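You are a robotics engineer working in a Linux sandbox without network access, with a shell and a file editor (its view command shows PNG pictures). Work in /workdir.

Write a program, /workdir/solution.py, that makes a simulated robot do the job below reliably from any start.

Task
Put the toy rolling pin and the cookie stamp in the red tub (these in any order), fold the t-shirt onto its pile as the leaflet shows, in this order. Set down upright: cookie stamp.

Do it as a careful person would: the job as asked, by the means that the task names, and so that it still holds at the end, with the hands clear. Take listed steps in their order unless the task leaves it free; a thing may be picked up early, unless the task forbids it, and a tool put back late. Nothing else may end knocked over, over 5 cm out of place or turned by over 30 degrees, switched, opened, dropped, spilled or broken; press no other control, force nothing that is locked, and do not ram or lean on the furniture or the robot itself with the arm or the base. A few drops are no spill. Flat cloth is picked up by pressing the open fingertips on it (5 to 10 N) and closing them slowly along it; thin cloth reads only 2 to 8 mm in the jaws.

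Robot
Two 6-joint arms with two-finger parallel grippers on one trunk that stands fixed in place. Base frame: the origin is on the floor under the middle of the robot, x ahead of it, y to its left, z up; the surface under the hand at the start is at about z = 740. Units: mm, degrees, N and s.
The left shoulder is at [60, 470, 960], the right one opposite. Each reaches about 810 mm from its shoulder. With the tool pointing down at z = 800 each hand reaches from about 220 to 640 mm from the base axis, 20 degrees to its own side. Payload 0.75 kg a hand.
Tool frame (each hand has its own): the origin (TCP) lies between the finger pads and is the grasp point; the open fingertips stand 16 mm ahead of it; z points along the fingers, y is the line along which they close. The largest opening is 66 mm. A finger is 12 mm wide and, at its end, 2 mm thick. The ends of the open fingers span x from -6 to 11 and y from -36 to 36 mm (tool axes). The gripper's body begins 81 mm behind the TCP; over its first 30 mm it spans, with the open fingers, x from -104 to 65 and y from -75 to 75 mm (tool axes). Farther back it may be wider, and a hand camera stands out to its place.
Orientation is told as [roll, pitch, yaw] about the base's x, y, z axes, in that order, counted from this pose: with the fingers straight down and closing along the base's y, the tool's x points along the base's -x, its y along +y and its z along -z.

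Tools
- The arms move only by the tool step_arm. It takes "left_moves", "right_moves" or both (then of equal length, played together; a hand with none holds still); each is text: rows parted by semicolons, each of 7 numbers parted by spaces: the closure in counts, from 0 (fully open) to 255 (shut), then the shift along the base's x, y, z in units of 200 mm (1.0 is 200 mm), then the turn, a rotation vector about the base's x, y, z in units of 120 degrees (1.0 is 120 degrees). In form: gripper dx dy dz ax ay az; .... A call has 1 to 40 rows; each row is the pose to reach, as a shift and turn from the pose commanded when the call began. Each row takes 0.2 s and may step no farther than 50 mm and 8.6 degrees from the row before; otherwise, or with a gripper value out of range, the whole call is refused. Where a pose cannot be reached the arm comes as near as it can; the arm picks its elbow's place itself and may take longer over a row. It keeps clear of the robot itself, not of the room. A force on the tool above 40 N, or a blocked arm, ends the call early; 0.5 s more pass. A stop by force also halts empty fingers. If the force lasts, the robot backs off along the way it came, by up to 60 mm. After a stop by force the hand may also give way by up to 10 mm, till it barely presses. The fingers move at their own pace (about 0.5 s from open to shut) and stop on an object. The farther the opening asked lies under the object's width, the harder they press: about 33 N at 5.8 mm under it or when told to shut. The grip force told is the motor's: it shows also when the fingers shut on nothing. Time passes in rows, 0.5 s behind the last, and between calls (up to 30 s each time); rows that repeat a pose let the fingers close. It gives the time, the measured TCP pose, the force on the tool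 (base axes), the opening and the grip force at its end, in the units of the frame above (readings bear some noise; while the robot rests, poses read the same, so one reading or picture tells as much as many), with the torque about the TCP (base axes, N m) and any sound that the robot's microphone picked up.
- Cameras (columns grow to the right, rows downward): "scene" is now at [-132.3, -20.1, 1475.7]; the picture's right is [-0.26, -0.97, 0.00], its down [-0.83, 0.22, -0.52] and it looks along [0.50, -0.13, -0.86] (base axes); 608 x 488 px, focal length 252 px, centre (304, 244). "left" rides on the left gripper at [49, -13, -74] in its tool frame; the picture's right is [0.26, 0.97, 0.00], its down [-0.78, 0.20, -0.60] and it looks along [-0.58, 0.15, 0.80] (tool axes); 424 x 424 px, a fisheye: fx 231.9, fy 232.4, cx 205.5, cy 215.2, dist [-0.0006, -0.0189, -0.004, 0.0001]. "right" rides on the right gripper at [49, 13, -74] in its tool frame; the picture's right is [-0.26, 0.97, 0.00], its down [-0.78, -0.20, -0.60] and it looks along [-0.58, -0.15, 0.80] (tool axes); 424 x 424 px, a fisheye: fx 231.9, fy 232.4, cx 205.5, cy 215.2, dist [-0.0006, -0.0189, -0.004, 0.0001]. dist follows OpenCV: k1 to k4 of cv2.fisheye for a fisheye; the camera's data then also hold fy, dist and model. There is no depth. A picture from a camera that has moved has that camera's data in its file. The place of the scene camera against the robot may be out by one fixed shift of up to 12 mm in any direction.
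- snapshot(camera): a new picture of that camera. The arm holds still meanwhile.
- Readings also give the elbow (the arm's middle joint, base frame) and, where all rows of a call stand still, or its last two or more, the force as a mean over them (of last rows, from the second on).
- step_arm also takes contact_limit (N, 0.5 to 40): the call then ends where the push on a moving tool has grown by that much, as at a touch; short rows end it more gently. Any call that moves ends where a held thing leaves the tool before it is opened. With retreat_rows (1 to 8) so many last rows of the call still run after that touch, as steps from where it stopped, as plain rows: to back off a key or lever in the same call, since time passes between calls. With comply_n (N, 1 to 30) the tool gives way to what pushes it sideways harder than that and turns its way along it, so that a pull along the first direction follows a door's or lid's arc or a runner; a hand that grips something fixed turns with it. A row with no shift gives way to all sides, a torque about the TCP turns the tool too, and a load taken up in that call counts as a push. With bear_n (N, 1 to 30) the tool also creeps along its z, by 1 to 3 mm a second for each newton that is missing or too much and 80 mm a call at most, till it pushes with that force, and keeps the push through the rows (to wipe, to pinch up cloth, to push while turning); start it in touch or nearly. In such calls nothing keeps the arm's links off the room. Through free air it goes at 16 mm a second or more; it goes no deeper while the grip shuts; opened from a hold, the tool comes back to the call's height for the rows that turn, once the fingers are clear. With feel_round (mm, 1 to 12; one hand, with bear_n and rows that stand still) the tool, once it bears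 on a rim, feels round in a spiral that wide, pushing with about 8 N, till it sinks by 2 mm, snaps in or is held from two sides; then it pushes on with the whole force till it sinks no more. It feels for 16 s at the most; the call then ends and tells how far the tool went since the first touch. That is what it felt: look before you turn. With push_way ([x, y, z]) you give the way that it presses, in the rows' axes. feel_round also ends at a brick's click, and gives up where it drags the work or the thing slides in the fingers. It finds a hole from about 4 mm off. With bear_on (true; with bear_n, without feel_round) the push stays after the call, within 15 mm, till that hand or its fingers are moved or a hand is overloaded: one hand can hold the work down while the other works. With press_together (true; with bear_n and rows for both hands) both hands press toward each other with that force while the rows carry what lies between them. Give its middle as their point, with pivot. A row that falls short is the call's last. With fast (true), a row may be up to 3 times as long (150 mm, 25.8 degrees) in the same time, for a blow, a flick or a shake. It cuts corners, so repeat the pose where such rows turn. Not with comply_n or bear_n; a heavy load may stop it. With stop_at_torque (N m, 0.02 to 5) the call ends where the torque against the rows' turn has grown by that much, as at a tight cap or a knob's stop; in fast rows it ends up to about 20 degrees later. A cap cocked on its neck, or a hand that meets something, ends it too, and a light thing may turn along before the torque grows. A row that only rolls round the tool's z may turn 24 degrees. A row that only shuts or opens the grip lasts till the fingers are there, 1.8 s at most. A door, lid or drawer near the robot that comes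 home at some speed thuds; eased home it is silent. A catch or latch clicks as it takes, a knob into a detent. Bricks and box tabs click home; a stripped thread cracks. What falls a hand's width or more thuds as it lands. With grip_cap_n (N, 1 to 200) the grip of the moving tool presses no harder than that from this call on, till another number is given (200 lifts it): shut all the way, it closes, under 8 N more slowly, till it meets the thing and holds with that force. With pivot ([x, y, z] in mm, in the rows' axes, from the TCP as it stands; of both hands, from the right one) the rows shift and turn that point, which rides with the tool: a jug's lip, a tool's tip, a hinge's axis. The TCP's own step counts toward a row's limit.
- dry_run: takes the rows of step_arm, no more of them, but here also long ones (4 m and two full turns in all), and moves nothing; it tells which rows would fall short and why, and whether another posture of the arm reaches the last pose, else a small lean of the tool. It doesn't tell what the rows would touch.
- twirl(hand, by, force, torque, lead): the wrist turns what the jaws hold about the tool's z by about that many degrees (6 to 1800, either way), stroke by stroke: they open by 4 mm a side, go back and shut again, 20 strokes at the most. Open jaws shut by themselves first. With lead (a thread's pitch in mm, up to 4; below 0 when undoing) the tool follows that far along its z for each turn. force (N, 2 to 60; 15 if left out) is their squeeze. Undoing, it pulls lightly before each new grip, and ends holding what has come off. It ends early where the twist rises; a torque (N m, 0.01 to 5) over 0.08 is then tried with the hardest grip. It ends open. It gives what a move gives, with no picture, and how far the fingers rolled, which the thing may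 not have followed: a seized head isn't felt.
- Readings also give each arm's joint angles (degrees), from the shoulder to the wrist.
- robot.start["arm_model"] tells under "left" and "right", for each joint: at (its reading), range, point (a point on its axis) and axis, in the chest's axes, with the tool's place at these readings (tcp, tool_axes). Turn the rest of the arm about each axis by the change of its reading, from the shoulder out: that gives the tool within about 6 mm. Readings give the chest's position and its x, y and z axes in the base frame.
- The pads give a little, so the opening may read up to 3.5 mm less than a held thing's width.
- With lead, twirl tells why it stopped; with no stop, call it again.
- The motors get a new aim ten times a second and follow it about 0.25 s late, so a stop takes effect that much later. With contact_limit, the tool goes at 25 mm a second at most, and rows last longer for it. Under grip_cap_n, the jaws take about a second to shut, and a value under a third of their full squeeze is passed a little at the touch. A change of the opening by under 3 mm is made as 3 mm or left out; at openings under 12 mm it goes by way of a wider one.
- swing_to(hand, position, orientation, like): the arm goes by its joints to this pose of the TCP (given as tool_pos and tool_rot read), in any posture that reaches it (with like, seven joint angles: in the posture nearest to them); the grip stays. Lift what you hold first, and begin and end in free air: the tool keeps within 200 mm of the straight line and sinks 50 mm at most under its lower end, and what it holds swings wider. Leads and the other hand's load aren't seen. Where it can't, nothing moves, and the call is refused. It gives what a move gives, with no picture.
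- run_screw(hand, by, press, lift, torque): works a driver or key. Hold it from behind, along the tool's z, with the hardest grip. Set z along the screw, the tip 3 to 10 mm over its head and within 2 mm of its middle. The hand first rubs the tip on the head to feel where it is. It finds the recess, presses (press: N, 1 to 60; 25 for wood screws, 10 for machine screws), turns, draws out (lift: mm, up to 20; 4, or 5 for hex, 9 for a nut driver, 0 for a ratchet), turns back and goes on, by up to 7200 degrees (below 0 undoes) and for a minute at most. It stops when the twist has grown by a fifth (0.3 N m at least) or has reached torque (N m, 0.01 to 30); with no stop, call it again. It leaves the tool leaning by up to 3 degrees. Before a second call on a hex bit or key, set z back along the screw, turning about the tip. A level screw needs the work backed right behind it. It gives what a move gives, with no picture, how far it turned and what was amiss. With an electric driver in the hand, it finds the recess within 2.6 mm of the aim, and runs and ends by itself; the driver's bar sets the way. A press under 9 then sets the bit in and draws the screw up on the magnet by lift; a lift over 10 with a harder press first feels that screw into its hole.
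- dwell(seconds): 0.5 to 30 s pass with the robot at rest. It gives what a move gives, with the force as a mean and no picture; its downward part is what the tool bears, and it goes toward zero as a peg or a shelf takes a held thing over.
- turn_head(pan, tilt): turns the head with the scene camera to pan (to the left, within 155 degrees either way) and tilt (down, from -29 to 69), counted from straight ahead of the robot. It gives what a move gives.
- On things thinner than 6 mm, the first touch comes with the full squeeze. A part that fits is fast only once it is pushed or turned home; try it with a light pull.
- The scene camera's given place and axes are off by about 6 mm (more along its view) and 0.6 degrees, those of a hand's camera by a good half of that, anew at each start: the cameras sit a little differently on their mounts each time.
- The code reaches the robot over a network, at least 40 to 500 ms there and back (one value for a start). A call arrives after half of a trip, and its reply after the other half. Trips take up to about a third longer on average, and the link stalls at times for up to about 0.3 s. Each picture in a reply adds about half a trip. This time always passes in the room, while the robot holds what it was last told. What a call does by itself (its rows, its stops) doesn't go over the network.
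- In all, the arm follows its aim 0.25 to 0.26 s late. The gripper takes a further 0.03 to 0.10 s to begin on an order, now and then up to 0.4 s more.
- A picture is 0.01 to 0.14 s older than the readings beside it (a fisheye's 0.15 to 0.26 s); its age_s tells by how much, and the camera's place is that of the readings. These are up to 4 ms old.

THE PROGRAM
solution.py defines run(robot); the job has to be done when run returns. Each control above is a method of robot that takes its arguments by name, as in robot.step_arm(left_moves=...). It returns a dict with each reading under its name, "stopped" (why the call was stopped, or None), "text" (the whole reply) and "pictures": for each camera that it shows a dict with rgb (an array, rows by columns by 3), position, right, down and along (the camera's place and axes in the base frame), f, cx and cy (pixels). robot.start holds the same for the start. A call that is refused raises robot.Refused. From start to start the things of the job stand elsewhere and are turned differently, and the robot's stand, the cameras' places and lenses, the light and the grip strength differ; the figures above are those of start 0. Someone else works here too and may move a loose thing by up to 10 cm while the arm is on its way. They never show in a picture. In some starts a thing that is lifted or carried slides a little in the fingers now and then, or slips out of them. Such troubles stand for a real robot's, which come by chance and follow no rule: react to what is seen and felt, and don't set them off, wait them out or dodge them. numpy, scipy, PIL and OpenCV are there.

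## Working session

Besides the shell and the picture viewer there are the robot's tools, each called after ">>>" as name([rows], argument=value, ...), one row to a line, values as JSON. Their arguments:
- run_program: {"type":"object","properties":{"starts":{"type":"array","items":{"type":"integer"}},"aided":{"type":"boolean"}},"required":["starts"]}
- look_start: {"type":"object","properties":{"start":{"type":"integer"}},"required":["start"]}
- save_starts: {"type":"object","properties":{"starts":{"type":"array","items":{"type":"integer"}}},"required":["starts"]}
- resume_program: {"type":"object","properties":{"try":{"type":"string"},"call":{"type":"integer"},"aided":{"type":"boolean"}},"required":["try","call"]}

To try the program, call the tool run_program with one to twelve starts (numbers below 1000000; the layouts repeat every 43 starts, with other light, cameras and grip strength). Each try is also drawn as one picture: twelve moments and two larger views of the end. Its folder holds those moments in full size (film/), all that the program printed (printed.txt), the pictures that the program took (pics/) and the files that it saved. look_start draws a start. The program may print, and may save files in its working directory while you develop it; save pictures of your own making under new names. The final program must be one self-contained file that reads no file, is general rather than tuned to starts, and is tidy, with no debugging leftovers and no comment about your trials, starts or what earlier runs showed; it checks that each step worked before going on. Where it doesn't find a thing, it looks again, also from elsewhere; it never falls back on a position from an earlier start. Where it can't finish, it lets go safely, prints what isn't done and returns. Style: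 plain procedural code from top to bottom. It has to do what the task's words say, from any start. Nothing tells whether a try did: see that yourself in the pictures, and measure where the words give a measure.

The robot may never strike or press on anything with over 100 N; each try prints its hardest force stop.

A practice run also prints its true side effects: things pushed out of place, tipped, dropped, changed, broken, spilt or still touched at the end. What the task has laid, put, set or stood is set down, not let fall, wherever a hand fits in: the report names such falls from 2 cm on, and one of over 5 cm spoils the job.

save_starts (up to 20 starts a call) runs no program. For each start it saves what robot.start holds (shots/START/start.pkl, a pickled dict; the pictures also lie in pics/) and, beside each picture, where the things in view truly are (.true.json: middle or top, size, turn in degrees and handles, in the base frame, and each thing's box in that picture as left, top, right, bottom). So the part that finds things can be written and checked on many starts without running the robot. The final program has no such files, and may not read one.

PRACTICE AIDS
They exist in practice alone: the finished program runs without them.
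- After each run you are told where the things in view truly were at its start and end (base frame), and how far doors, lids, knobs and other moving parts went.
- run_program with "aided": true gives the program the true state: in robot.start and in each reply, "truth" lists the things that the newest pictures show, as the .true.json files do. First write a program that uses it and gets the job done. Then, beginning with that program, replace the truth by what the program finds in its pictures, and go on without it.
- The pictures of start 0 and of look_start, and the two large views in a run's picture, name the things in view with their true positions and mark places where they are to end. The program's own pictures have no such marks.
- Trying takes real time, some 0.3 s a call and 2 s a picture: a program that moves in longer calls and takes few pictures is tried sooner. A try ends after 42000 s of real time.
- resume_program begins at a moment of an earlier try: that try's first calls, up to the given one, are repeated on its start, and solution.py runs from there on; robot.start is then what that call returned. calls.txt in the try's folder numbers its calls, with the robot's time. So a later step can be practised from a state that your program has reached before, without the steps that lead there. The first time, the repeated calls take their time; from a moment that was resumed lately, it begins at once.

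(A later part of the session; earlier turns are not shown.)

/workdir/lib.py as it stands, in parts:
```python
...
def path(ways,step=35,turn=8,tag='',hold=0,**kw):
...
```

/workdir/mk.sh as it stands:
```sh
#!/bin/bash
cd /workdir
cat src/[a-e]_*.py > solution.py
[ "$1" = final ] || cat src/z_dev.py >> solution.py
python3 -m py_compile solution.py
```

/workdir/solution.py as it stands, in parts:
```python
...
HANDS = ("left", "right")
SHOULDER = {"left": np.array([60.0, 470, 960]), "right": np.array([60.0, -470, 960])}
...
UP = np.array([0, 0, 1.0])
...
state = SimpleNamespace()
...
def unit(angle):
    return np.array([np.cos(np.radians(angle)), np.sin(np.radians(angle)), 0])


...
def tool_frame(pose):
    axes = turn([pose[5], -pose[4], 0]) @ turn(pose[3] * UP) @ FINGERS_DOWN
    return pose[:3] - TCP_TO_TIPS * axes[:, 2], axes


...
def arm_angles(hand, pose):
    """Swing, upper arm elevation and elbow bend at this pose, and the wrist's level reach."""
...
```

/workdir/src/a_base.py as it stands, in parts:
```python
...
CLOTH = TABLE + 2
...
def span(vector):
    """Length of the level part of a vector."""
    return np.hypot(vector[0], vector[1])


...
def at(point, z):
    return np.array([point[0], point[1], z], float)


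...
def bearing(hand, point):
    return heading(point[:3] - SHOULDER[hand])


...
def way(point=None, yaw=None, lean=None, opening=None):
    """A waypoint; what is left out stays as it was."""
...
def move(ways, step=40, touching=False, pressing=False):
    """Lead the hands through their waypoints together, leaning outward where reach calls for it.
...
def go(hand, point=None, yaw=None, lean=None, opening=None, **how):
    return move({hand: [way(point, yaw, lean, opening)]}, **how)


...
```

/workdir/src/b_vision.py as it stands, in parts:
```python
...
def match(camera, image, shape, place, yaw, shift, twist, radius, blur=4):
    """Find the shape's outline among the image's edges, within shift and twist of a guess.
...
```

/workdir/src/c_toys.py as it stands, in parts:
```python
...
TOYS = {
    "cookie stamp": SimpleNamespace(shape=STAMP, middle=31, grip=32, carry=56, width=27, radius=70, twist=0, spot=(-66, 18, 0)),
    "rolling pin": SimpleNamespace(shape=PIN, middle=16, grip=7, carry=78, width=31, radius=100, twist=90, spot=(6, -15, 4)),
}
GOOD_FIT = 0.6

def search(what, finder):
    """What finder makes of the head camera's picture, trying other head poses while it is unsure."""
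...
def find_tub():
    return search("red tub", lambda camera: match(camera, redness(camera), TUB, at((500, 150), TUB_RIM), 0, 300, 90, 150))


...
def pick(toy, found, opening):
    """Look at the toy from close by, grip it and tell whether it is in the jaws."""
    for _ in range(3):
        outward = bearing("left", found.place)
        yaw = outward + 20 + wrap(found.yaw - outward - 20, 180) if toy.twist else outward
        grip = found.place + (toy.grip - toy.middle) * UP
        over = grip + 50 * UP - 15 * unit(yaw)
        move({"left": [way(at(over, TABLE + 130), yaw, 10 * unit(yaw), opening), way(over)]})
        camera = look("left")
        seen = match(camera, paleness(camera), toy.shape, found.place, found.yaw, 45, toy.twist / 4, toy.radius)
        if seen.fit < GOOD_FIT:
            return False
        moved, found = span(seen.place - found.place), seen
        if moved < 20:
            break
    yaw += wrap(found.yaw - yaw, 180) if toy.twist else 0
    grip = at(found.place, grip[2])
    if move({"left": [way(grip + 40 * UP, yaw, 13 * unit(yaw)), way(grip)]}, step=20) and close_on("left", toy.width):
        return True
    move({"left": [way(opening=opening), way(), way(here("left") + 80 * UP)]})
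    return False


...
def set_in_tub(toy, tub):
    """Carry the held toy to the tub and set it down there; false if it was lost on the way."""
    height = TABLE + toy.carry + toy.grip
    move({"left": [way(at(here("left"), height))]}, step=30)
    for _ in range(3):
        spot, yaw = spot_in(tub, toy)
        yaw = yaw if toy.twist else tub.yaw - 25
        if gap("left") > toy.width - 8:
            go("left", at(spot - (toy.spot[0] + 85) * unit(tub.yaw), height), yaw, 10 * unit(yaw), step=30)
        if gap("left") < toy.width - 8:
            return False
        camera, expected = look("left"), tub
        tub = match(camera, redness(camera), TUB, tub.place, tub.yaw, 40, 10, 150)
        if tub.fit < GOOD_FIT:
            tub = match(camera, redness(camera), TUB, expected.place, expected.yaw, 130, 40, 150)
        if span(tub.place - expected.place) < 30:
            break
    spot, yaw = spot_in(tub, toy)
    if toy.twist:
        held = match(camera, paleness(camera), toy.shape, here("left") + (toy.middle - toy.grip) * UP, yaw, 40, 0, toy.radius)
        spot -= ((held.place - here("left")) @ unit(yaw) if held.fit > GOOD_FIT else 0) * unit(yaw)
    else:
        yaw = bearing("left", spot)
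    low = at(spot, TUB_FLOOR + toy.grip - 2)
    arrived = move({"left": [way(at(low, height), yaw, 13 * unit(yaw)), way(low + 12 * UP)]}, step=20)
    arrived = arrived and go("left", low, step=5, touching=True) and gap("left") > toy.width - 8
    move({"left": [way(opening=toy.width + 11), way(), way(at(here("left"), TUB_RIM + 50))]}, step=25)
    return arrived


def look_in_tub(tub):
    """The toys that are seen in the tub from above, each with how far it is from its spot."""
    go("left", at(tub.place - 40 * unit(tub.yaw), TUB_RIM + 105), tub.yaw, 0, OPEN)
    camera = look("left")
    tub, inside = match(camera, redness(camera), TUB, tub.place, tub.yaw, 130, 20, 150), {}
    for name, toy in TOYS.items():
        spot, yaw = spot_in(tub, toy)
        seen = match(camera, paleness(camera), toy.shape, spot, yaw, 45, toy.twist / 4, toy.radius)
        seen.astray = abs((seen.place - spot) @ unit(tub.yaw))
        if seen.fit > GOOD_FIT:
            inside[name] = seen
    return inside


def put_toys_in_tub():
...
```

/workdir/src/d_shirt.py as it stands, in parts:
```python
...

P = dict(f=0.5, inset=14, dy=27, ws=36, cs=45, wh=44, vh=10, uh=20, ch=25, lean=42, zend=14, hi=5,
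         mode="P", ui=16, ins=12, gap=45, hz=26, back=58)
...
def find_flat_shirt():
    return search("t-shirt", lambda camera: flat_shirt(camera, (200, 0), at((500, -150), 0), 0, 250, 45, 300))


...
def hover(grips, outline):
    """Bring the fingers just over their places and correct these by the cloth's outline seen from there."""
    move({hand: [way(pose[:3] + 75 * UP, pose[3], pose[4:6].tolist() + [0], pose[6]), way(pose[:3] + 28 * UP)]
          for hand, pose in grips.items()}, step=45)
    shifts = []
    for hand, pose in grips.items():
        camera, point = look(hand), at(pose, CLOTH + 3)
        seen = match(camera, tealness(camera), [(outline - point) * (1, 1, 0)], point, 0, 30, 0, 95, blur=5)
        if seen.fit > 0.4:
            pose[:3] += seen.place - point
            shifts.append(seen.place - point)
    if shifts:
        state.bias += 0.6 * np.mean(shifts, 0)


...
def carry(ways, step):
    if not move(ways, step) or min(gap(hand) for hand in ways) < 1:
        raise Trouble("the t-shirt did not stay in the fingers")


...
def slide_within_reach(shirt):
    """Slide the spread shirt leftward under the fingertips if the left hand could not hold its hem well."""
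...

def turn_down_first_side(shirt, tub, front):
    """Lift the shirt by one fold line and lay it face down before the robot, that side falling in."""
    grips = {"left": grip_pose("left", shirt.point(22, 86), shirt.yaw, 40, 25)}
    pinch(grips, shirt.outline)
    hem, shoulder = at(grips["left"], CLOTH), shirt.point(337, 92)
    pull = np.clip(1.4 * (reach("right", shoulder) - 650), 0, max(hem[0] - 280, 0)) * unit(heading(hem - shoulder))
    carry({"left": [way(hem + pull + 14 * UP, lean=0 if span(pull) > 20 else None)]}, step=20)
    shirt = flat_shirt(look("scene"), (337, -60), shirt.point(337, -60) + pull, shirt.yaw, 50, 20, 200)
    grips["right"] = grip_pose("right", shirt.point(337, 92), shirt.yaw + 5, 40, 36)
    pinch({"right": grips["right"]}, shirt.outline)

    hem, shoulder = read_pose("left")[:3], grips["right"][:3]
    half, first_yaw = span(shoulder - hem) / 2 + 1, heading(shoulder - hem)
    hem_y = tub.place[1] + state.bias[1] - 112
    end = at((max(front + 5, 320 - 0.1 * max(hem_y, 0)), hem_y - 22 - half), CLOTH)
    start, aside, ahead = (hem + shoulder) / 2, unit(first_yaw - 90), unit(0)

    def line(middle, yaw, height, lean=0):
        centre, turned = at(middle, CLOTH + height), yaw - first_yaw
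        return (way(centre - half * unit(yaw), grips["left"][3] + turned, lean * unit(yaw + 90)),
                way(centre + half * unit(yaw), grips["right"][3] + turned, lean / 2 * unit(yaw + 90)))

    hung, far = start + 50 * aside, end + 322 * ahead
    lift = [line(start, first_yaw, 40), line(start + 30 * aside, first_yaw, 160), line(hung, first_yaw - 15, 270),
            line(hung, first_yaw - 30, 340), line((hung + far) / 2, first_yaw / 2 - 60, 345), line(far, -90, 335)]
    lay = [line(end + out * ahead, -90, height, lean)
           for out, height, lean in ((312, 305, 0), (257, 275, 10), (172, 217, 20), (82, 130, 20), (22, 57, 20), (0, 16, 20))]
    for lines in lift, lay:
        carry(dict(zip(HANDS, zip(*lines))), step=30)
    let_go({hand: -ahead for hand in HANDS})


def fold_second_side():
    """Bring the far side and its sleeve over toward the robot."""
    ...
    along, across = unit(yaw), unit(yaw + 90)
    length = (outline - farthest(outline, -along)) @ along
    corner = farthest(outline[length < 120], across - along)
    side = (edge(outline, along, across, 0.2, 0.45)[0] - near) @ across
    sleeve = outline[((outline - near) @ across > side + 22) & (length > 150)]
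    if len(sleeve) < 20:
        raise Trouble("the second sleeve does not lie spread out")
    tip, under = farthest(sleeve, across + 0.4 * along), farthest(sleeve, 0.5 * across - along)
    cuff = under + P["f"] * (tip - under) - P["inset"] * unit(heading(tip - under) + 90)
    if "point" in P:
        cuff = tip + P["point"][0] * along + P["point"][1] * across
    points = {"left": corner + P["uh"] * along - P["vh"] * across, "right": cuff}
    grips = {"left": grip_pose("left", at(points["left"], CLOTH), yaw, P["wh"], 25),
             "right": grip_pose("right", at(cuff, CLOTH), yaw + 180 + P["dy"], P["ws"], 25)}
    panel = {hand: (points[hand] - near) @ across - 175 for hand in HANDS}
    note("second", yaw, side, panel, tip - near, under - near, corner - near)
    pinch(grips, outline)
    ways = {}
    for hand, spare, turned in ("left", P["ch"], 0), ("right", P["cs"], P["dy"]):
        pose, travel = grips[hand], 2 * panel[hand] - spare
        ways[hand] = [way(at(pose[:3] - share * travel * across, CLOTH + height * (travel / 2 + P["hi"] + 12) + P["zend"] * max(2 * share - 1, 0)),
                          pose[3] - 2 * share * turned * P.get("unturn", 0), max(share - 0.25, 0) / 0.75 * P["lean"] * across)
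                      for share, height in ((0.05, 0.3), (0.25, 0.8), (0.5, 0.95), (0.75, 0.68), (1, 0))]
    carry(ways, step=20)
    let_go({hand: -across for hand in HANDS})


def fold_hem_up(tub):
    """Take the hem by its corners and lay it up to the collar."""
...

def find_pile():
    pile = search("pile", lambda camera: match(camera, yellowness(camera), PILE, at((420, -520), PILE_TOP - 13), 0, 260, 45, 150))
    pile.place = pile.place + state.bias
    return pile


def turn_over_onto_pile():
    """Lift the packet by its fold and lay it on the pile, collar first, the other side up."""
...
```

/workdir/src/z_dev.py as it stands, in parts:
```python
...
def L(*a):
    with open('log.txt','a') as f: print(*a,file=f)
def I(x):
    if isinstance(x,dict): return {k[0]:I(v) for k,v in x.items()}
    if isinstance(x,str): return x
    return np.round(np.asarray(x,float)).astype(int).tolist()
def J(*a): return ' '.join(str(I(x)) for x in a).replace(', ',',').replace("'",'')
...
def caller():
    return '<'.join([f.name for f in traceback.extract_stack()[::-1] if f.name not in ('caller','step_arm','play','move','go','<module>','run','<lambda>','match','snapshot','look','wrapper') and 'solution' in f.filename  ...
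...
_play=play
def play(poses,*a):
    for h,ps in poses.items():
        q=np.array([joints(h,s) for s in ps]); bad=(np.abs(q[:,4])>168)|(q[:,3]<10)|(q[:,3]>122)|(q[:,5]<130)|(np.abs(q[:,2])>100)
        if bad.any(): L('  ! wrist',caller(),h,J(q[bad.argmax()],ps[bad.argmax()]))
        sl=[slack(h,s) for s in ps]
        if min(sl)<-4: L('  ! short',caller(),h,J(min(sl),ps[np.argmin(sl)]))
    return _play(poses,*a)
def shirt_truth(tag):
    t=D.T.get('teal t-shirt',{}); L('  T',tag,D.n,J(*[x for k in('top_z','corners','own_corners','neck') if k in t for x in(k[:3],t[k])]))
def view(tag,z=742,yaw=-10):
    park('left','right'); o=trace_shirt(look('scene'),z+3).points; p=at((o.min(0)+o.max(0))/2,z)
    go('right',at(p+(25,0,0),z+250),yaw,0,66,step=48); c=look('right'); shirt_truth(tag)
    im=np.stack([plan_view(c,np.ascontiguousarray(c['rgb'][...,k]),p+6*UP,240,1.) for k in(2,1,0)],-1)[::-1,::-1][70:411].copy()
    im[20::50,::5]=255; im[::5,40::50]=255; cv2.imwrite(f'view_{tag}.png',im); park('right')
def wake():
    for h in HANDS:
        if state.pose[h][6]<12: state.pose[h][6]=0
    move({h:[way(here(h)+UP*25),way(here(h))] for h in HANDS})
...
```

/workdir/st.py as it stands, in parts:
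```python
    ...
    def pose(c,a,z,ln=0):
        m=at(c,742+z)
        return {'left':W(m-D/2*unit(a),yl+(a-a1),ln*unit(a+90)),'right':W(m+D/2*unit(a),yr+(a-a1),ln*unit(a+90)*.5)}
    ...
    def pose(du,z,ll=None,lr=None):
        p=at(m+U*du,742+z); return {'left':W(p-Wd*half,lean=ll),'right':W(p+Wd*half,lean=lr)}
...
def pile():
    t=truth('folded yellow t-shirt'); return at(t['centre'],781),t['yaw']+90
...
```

>>> resume_program(try="021_start19", call=6)

```text
start 19: the program ran to its end; ended at 94 s after 78 calls; force stops 0; side effects: none; picture: runs/023_start19/film.png
truly, at the start (base frame, mm): toy rolling pin middle [284.0, 159.0, 756.0], turned -68.0 degrees; kid tub top [455.0, 160.0, 744.0], turned -90.0 degrees; cookie stamp middle [306.0, -7.0, 771.0], turned -73.0 degrees; teal t-shirt middle [455.0, -190.0, 742.0], its own corners (two of the hem, then the upper outer ends) [[237.0, -57.0, 742.0], [264.0, -357.0, 743.0], [576.0, -410.0, 743.0], [536.0, 49.0, 743.0]], the middle of its top edge [634.0, -174.0, 742.0], 100% lying open; red tub middle [455.0, 160.0, 762.0], turned -90.0 degrees
truly, at the end (base frame, mm): toy rolling pin middle [284.0, 159.0, 756.0], turned -68.0 degrees; cookie stamp middle [317.0, -22.0, 771.0], turned -84.0 degrees; teal t-shirt middle [455.0, -190.0, 742.0], its own corners (two of the hem, then the upper outer ends) [[237.0, -57.0, 742.0], [264.0, -357.0, 743.0], [576.0, -410.0, 743.0], [536.0, 49.0, 743.0]], the middle of its top edge [634.0, -174.0, 742.0], 100% lying open; red tub middle [455.0, 160.0, 762.0], turned -90.0 degrees; folded yellow t-shirt middle [384.0, -552.0, 770.0], turned -67.0 degrees; folded pink t-shirt middle [386.0, -541.0, 750.0], turned -69.0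 degrees; jam tart middle [315.0, -765.0, 750.0], turned -90.0 degrees; chocolate brownie middle [405.0, -765.0, 751.0], turned -95.0 degrees; honey bun middle [315.0, -850.0, 752.0], turned -90.0 degrees; cake square middle [405.0, -850.0, 752.0], turned -86.0 degrees; t-shirt leaflet middle [668.0, -669.0, 873.0], turned -89.0 degrees; white pastry box inner wall middle [390.0, -952.0, 741.0], turned to 0.0 degrees (shut 90.0, open 0.0); white pastry box wall top middle [390.0, -979.0, 741.0], turned to -0.0 degrees (shut 90.0, open 0.0)
truly, parts that move: white pastry box inner wall turns from 90 (shut) to 0 (open) degrees: 0 at the start, 0 to 0 on the way, 0 at the end; white pastry box wall top turns from 90 (shut) to 0 (open) degrees: -0 at the start, -0 to -0 on the way, -0 at the end
```

```bash
cd /workdir; grep -E "^RES|TROUBLE" runs/023_start19/log.txt
```

```text
RES 32 6 2.1 26.0 [3, -5, 0] 0.79
RES 32 10 8.6 30.4 [-1, -1, 0] 0.81
RES 32 14 9.8 28.0 [1, -3, 0] 0.79
RES 32 18 16.1 28.6 [-1, -1, 0] 0.8
RES 32 3 1.4 0.0 [8, 3, 0] 0.78
RES 32 0 0.4 27.5 [-1, -1, 0] 0.8
RES 32 -3 -1.9 0.0 [2, 0, 0] 0.79
RES 40 6 5.3 30.2 [-1, 1, 0] 0.82
RES 40 12 11.1 30.2 [0, -1, 0] 0.83
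RES 40 0 -2.2 0.0 [-1, -2, 0] 0.82
RES 40 -4 -3.3 0.0 [1, -6, 0] 0.78
```

```bash
cd /workdir; for s in 1 13 21 15 11; do grep -E "close_on" runs/021_start$s/log.txt | awk '{for(i=1;i<=NF;i++) if($i=="w") printf "%s ", $(i+1)}'; echo; done; ls runs | tr '\n' ' ' | tail -c 600; for d in runs/020_*; do echo $d $(grep -oE " w [0-9.]+" $d/log.txt | awk '$2>20 && $2<34{printf "%s ",$2}' | cut -c1-60); done
```

```text
27.0 30.7 
25.8 29.2 
27.5 30.7 
27.2 29.5 
26.7 30.4 
09_start2 009_start21 009_start24 009_start3 009_start5 009_start6 009_start7 009_start9 010_start0 010_start15 010_start16 010_start21 010_start3 010_start9 011_start0 012_start0 013_start0 014_start0 014_start16 014_start3 014_start9 015_start0 015_start15 015_start21 015_start3 016_start15 017_start15 018_start15 019_start0 019_start16 019_start21 019_start3 020_start1 020_start11 020_start13 020_start16 020_start19 020_start21 020_start22 020_start24 020_start26 020_start29 020_start4 020_start8 021_start1 021_start11 021_start13 021_start15 021_start19 021_start21 022_start19 023_start19 runs/020_start1 27.0 27.0 27.0 27.0 30.7 30.7 30.7 30.7
runs/020_start11 27.5 27.5 27.5 27.5 29.6 29.6 29.6 29.6
runs/020_start13 27.6 27.6 27.6 27.6 29.4 29.4 29.2 28.1
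runs/020_start16 26.8 26.8 26.8 26.8 29.2 29.1 28.8 28.8
runs/020_start19 28.3 28.3 28.3 28.3 30.6 30.6 30.6 30.6
runs/020_start21 28.3 29.0 29.0 29.0 30.4 30.4 30.4 30.4
runs/020_start22 26.6 26.6 26.6 26.6 33.6 29.7 29.7 29.4
runs/020_start24 27.0 27.0 27.0 27.0 30.5 30.5 30.5 30.5
runs/020_start26 27.2 27.2 27.2 27.2 30.4 30.4 30.4 30.4
runs/020_start29 28.2 28.2 28.2 28.2 30.6 30.6 30.8 30.8
runs/020_start4 28.0 28.0 28.0 28.0 30.5 30.5 30.8 30.5
runs/020_start8 27.8 27.8 27.8 27.8 29.4 29.4 29.4 29.4
```

```bash
cd /workdir; cat fake.py | head -50; for s in 1 13 21 15 11; do echo == $s; grep -E "turn_down_first_side [lr] |other arm" runs/021_start$s/log.txt | grep -v let_go | cut -c1-150 | head -8; done
```

```text
"kinematic stand-in for the robot, to catch errors before a real try"
import sys,json,pickle,os,numpy as np,importlib.util
from scipy.spatial.transform import Rotation as Rot
class Fake:
    class Refused(Exception): pass
    def __init__(s,n):
        s.start=pickle.load(open(f'/workdir/shots/{n}/start.pkl','rb')); s.start['truth']=json.load(open(f'/workdir/shots/{n}/pics/000_scene.true.json'))['things']; s.r=dict(s.start); s.r['text']=''
    def step_arm(s,left_moves=None,right_moves=None,**k):
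        s.r=dict(s.r)
        for h,m in(('left',left_moves),('right',right_moves)):
            if not m: continue
            a=np.array([[float(x) for x in r.split()] for r in m.split(';')]); assert len(a)<=40
            b=np.vstack([np.zeros(7),a]); assert np.linalg.norm(np.diff(b[:,1:4],axis=0),axis=1).max()<=.25
            R=Rot.from_rotvec(b[:,4:]*120,degrees=True); assert np.degrees((R[1:]*R[:-1].inv()).magnitude()).max()<=8.6,np.degrees((R[1:]*R[:-1].inv()).magnitude())
            s.r[h+'_tool_pos']=(np.array(s.r[h+'_tool_pos'])+a[-1,1:4]*200).tolist(); s.r[h+'_tool_rot']=(R[-1]*Rot.from_euler('xyz',s.r[h+'_tool_rot'],degrees=True)).as_euler('xyz',degrees=True).tolist(); s.r[h+'_gripper_width']=max(3,66*(1-a[-1,0]/255))
        s.r['time_s']+=.6+.2*len(a); return s.r
    def snapshot(s,camera): return s.start
if __name__=='__main__':
    sp=importlib.util.spec_from_file_location('sol','/workdir/solution.py'); m=importlib.util.module_from_spec(sp); sp.loader.exec_module(m)
    os.makedirs('/tmp/fk',exist_ok=True); os.chdir('/tmp/fk')
    for n in sys.argv[1:]:
        open('log.txt','w').close(); m.run(Fake(int(n))); print(n); os.system("grep -E '!' log.txt | head -%s; tail -2 log.txt | head -1 | cut -c1-30"%os.environ.get('N',5))
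== 1
#37 54 [130] pinch<turn_down_first_side l [266,-29,736,5,0,0] e [3,-9,5] F [-2,7,7] w 3.1 q [68,54,0,62,0,63,72] 
#38 55 [154] carry<turn_down_first_side l [266,-29,756,5,0,0] e [2,-7,1] F [5,-9,-2] w 3.1 q [68,52,0,63,0,65,72] 
#43 64 [339] pinch<turn_down_first_side r [561,9,737,30,31,18] e [3,4,8] F [1,1,6] w 2.8 q [47,65,0,47,-18,34,28] 
#44 70 [478] carry<turn_down_first_side l [628,118,1077,-94,36,-22] e [-4,1,0] F [-2,1,2] w 3.1 q [32,38,0,38,-1,63,-61] 
#44 70 [478] carry<turn_down_first_side r [628,-181,1077,-68,31,16] e [0,2,1] F [1,3,4] w 2.8 q [27,38,0,34,0,74,94] 
#45 75 [580] carry<turn_down_first_side l [306,118,758,-94,20,0] e [0,3,-3] F [0,-3,2] w 3.1 q [64,30,0,111,-33,35,-2] 
#45 75 [580] carry<turn_down_first_side r [306,-181,758,-68,10,0] e [0,0,2] F [2,3,3] w 2.5 q [54,24,0,119,-14,33,134] 
== 13
#43 66 [276] pinch<turn_down_first_side l [279,-59,739,-11,0,0] e [5,-6,7] F [-3,6,5] w 4.6 q [67,62,0,45,0,73,56] 
#44 66 [295] carry<turn_down_first_side l [279,-59,756,-11,0,0] e [5,-6,4] F [1,1,-2] w 4.6 q [67,61,0,44,0,75,56] 
#49 75 [536] pinch<turn_down_first_side r [579,-65,738,-6,25,2] e [5,4,9] F [6,4,7] w 3.9 q [43,68,0,36,-18,57,56] 
#50 82 [696] carry<turn_down_first_side l [640,-6,1077,-101,50,-41] e [-1,3,-3] F [-10,7,-2] w 4.4 q [39,46,0,36,-1,33,-61] 
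#50 82 [696] carry<turn_down_first_side r [640,-304,1077,-96,26,7] e [1,1,1] F [-14,-4,-8] w 3.7 q [16,37,0,33,0,84,112] 
#51 87 [735] carry<turn_down_first_side l [318,-6,758,-101,20,0] e [0,1,3] F [1,-2,2] w 4.1 q [69,46,0,76,-24,53,-19] 
#51 87 [735] carry<turn_down_first_side r [318,-304,758,-96,10,0] e [0,1,2] F [2,1,4] w 3.7 q [37,14,0,137,-15,22,147] 
== 21
#45 74 [266] pinch<turn_down_first_side l [321,-54,736,-10,0,0] e [3,-4,4] F [2,-2,5] w 3.4 q [63,66,0,38,0,76,54] 
#46 75 [302] carry<turn_down_first_side l [280,-48,756,-10,0,0] e [2,0,2] F [7,-13,-4] w 3.4 q [67,57,0,53,0,71,57] 
  !> right hand out of reach, approached as far as the arm can: row 6 (row 6: the arm would meet the other arm; short by 5.0 mm and 0.0 degrees)
#51 84 [505] pinch<turn_down_first_side r [576,-64,746,-6,31,-4] e [0,0,4] F [-8,-10,4] w 39.1 q [46,66,0,42,-30,56,65] 
  !> right hand out of reach, approached as far as the arm can: row 1 (row 1: the arm would meet the other arm; short by 14.0 mm and 0.0 degrees)
#52 85 [537] pinch<turn_down_first_side r [576,-64,750,-6,31,-4] e [1,1,0] F [0,1,2] w 0.0 q [46,66,0,42,-30,56,66] 
  !> right hand out of reach, approached as far as the arm can: row 1 (row 1: the arm would meet the other arm; short by 6.0 mm and 0.0 degrees)
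#53 86 [572] pinch<turn_down_first_side r [574,-66,766,-6,31,-4] e [3,4,-18] F [-2,-3,1] w 39.9 q [46,66,0,42,-30,55,66] 
== 15
#37 60 [127] pinch<turn_down_first_side l [311,-82,732,6,4,-3] e [4,-8,15] F [8,-16,2] w 4.0 q [66,68,0,33,-2,74,72] 
#38 61 [149] carry<turn_down_first_side l [280,-87,756,6,1,-2] e [4,-5,6] F [-1,4,-3] w 4.0 q [68,68,0,31,0,80,73] 
  !> right hand out of reach, approached as far as the arm can: row 2 (row 2: the arm would meet the other arm; short by 7.0 mm and 0.0 degrees)
#43 68 [301] pinch<turn_down_first_side r [589,-30,766,12,34,7] e [0,0,4] F [-8,-10,3] w 39.1 q [46,64,0,43,-26,46,47] 
  !> right hand out of reach, approached as far as the arm can: row 1 (row 1: the arm would meet the other arm; short by 14.0 mm and 0.0 degrees)
#44 70 [313] pinch<turn_down_first_side r [589,-30,770,12,34,7] e [0,0,0] F [-9,-11,3] w 0.0 q [46,64,0,43,-27,46,47] 
  !> right hand out of reach, approached as far as the arm can: row 1 (row 1: the arm would meet the other arm; short by 7.0 mm and 0.0 degrees)
#45 71 [335] pinch<turn_down_first_side r [578,-22,767,12,34,7] e [10,-8,3] F [-6,-6,2] w 40.0 q [46,64,0,43,-27,46,47] 
== 11
#43 64 [219] pinch<turn_down_first_side l [325,-57,735,-3,0,0] e [2,-7,7] F [6,-13,7] w 3.2 q [63,68,0,32,0,78,60] 
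#44 65 [243] carry<turn_down_first_side l [280,-56,756,-3,0,0] e [3,-4,4] F [6,-13,-3] w 3.2 q [67,60,0,46,0,74,64] 
  !> right hand out of reach, approached as far as the arm can: row 5 (row 5: the arm would meet the other arm; short by 18.0 mm and 1.0 degrees)
#49 72 [399] pinch<turn_down_first_side r [572,-30,755,9,35,5] e [0,0,8] F [6,5,0] w 38.9 q [47,62,0,49,-32,44,57] 
  !> right hand out of reach, approached as far as the arm can: row 1 (row 1: the arm would meet the other arm; short by 18.0 mm and 0.0 degrees)
#50 73 [415] pinch<turn_down_first_side r [572,-30,763,9,35,5] e [0,0,0] F [-1,-2,0] w 0.0 q [47,62,0,49,-32,44,57] 
  !> right hand out of reach, approached as far as the arm can: row 1 (row 1: the arm would meet the other arm; short by 7.0 mm and 0.0 degrees)
#51 74 [442] pinch<turn_down_first_side r [567,-32,767,9,35,5] e [5,3,-4] F [3,4,-1] w 40.0 q [47,62,0,49,-32,44,57] 
```

```bash
cd /workdir; cat >> src/z_dev.py <<'E'
def links(h,s):
    p,R=tool_frame(s); (az,e1,_),r=arm_angles(h,s); e1=np.radians(e1)
    return [SHOULDER[h],SHOULDER[h]+306*(np.cos(e1)*unit(az)+np.sin(e1)*UP),p-200*R[:,2],p-90*R[:,2]]
def apart(l,r):
    t=np.linspace(0,1,16)[:,None]; A,B=links('left',l),links('right',r)
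    return np.array([[np.linalg.norm((A[i]+t*(A[i+1]-A[i]))[:,None]-(B[j]+t*(B[j+1]-B[j])),axis=2).min() for j in range(3)] for i in range(3)])
E
python3 - <<'E'
import re
p='/workdir/src/z_dev.py'; s=open(p).read()
s=s.replace("    return _play(poses,*a)","""    n=len(ps); ds=[apart(*[poses[h][i] if h in poses else state.pose[h] for h in HANDS]) for i in range(n)]; i=np.argmin([d.min() for d in ds])
    if ds[i].min()<160: L('  ! near',caller(),i,n,J(ds[i].min(),np.unravel_index(ds[i].argmin(),(3,3))))
    return _play(poses,*a)""")
open(p,'w').write(s)
E
./mk.sh; python3 - <<'E'
import sys; sys.path.insert(0,'/workdir')
from solution import *
for tag,l,r in (('15 lim',[284,-92,762,6,1,-2],[589,-30,768,12,35,8]),('15 want',[284,-92,762,6,1,-2],[578,-22,742,12,35,8]),('11 lim',[283,-60,760,-3,0,0],[572,-30,763,9,35,5]),('21 lim',[282,-48,758,-10,0,0],[576,-64,750,-6,31,-4]),('13 ok',[284,-65,760,-11,0,0],[584,-61,746,-6,25,2]),('1 ok',[268,-36,757,5,0,0],[564,13,745,30,31,18]),('15 lean',[284,-92,762,6,7,-19],[578,-22,742,12,35,8]),('11 lean',[283,-60,760,-3,8,-18],[565,-22,742,9,35,5])):
    print(tag, I(apart(np.array(l+[0.]),np.array(r+[0.]))[1:,:]))
E
```

```text
15 lim [[187, 115, 190], [187, 115, 187]]
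15 want [[177, 104, 188], [177, 104, 177]]
11 lim [[208, 114, 170], [208, 114, 166]]
21 lim [[214, 133, 187], [214, 133, 183]]
13 ok [[205, 145, 212], [205, 145, 209]]
1 ok [[225, 146, 195], [225, 146, 187]]
15 lean [[240, 163, 204], [240, 154, 189]]
11 lean [[263, 171, 199], [263, 160, 181]]
```

```bash
cd /workdir; cat > tiles.py <<'E'
"python3 tiles.py RUNGLOB pattern [cols]: match tiles whose log line has pattern"
import sys,re,glob,cv2,numpy as np
ims=[]
for d in sorted(glob.glob('runs/'+sys.argv[1])):
    try: sh=cv2.imread(d+'/matches.png'); lines=open(d+'/log.txt').read().split('\n')
    except OSError: continue
    for l in lines:
        m=re.match(r'  M(\d+) ',l)
        if m and re.search(sys.argv[2],l):
            i=int(m[1])-1; t=sh[i//9*201:i//9*201+201,i%9*201:i%9*201+201].copy()
            cv2.putText(t,d.split('start')[1]+' '+re.search(r' d (\S+)',l)[1],(2,196),0,.45,(0,255,255),1); ims.append(t)
c=int(sys.argv[3]) if len(sys.argv)>3 else 8
ims+=[ims[0]*0]*(-len(ims)%c); cv2.imwrite('v/a.png',np.vstack([np.hstack(ims[i:i+c]) for i in range(0,len(ims),c)]))
E
python3 tiles.py '021*' 'hover<pinch' 8
```

```text
(no output)
```

View /workdir/v/a.png

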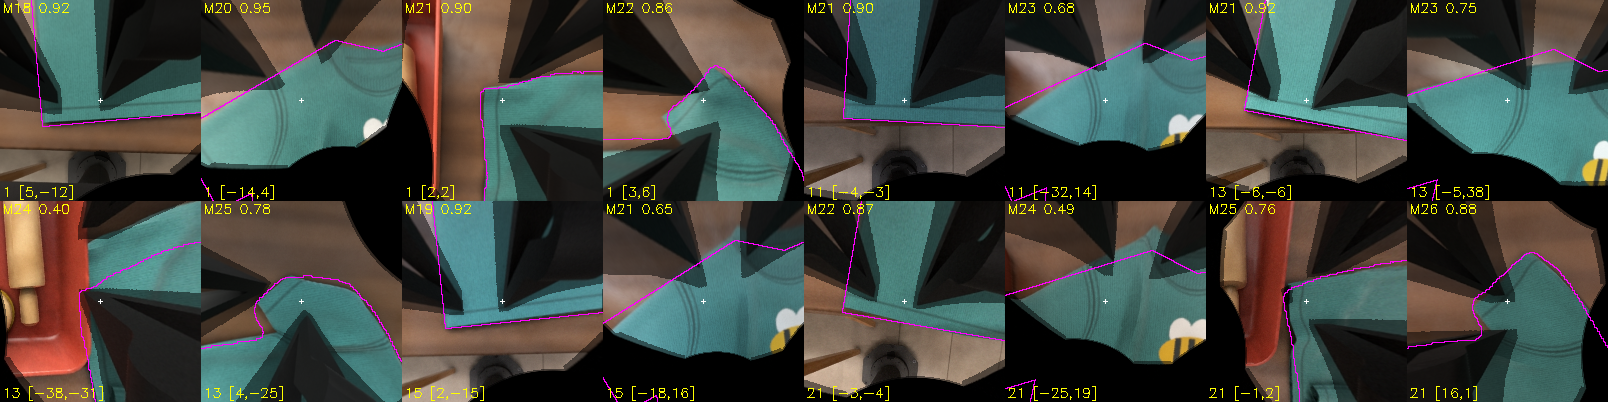

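```bash
cd /workdir; python3 - <<'E'
def sub(p,*pairs):
    s=open(p).read()
    for a,b in zip(pairs[::2],pairs[1::2]):
        assert s.count(a)==1,(a,s.count(a)); s=s.replace(a,b)
    open(p,'w').write(s)
open('/workdir/ed.py','w').write('''def sub(p,*pairs):
    p='/workdir/src/'+p; s=open(p).read()
    for a,b in zip(pairs[::2],pairs[1::2]):
        assert s.count(a)==1,(a,s.count(a)); s=s.replace(a,b)
    open(p,'w').write(s)
def between(p,a,b,new):
    p='/workdir/src/'+p; s=open(p).read(); i=s.index(a); j=s.index(b,i) if b else len(s)
    open(p,'w').write(s[:i]+new+s[j:])
''')
from ed import *
sub('c_toys.py','grip=32, carry=56, width=27','grip=34, carry=56, width=29',
 'GOOD_FIT = 0.6','PADS_BEHIND_TIPS = 7\nGOOD_FIT = 0.6',
 'grip = at(found.place, grip[2])','grip = at(found.place + PADS_BEHIND_TIPS * unit(yaw), grip[2])',
 '''        yaw = bearing("left", spot)
''','''        yaw = bearing("left", spot)
        spot += PADS_BEHIND_TIPS * unit(yaw)
''')
sub('d_shirt.py','''    move({hand: [way(pose[:3] + 75 * UP, pose[3], pose[4:6].tolist() + [0], pose[6]), way(pose[:3] + 28 * UP)]
''','''    move({hand: [pose + np.r_[height * UP, 0, 0, 0, 0] for height in (80, 28 + span(pose[4:6]))]
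''','point, 0, 30, 0, 95, blur=5)','point, 0, 30, 8, 95, blur=5)',
 'if seen.fit > 0.4:','if seen.fit > GOOD_FIT:',
 'carry({"left": [way(hem + pull + 14 * UP, lean=0 if span(pull) > 20 else None)]}, step=20)',
 'clear = 25 * unit(bearing("left", hem + pull))\n    carry({"left": [way(hem + pull + 14 * UP, lean=clear)]}, step=20)',
 'turn_down_first_side(shirt, tub, front)','turn_down_first_side(shirt, hem_y, front)',
 '    hem_y = tub.place[1] + state.bias[1] - 112\n','')
between('d_shirt.py','    def line(middle','    for lines in lift','''    def line(middle, yaw, height, left_lean=0, right_lean=0):
        centre, turned = at(middle, CLOTH + height), yaw - first_yaw
        return (way(centre - half * unit(yaw), grips["left"][3] + turned, left_lean),
                way(centre + half * unit(yaw), grips["right"][3] + turned, right_lean))

    hung, far = start + 50 * aside, end + 330 * ahead
    lift = [line(start, first_yaw, 40, clear), line(start + 30 * aside, first_yaw, 160, clear), line(hung, first_yaw - 15, 270, clear),
            line(hung, first_yaw - 30, 340, clear), line((hung + far) / 2, first_yaw / 2 - 55, 345), line(far, -78, 335)]
    lay = [line(end + out * ahead, yaw, height, lean * ahead, lean / 2 * ahead) for out, yaw, height, lean in
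           ((315, -80, 302, 0), (250, -88, 225, 10), (160, -90, 165, 20), (72, -90, 98, 20), (20, -90, 48, 20), (0, -90, 16, 20))]
''')
between('d_shirt.py','    cuff = under +','    points = {"left": corner','''    cuff = under + P["f"] * (tip - under) + P["point"][0] * along + P["point"][1] * across
''')
sub('d_shirt.py','P = dict(f=0.5, inset=14, dy=27, ws=36, cs=45,','P = dict(f=1, point=(0, -14), dy=0, ws=36, cs=25,',
 'pose[3] - 2 * share * turned * P.get("unturn", 0)','None',
 'for hand, spare, turned in ("left", P["ch"], 0), ("right", P["cs"], P["dy"]):','for hand, spare in ("left", P["ch"]), ("right", P["cs"]):',
 'def find_pile():','''def room_for_hem(tub, pile):
    """The y of the hem at which the shirt lies clear of both the tub and the pile."""
    return np.clip(pile.place[1] + 535, tub.place[1] + state.bias[1] - 135, tub.place[1] + state.bias[1] - 112)


def find_pile():''')
sub('z_dev.py',"def view(tag,z=742,yaw=-10):","def view(tag,z=742,yaw=15):","go('right',at(p+(25,0,0),z+250),yaw,0,66,step=48)","go('right',at(p+(-10,0,0),z+250),yaw,(-15,0,0),66,step=48)",
 "def wake():","""def upto(n):
    put_toys_in_tub(); tub=find_tub(); s=find_flat_shirt(); front=s.point(0,0)[0]; y=room_for_hem(tub,find_pile()); s=slide_within_reach(s); turn_down_first_side(s,y,front); view('1')
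    if n>1: fold_second_side(); view('2')
    if n>2: fold_hem_up(tub); view('3')
    if n>3: turn_over_onto_pile(); view('4',780)
def wake():""")
E
./mk.sh
i=0; while read l; do i=$((i+1)); echo "P.update($l); upto(4)" > q/$(printf %02d $i); done <<'E'
cs=25
cs=10,ui=12
point=(0,-18),ws=44,cs=30,ui=20
point=(0,-10),ws=32,cs=20,lean=20
point=(0,-24),dy=-85,ws=36,cs=25
point=(0,-24),dy=-85,ws=50,cs=10,ui=12
f=.5,point=(8,-9),dy=42,ws=32,cs=15
f=.7,point=(8,-9),dy=42,ws=32,cs=20,ui=20
f=.5,point=(14,-16),dy=-48,ws=40,cs=15
f=1,point=(10,-75),ws=36,cs=5
f=1,point=(0,-60),ws=32,cs=15,ui=12
cs=25,hi=-25
E
echo "upto(4)" > default_job.txt; ls q
```

```text
01
02
03
04
05
06
07
08
09
10
11
12
```

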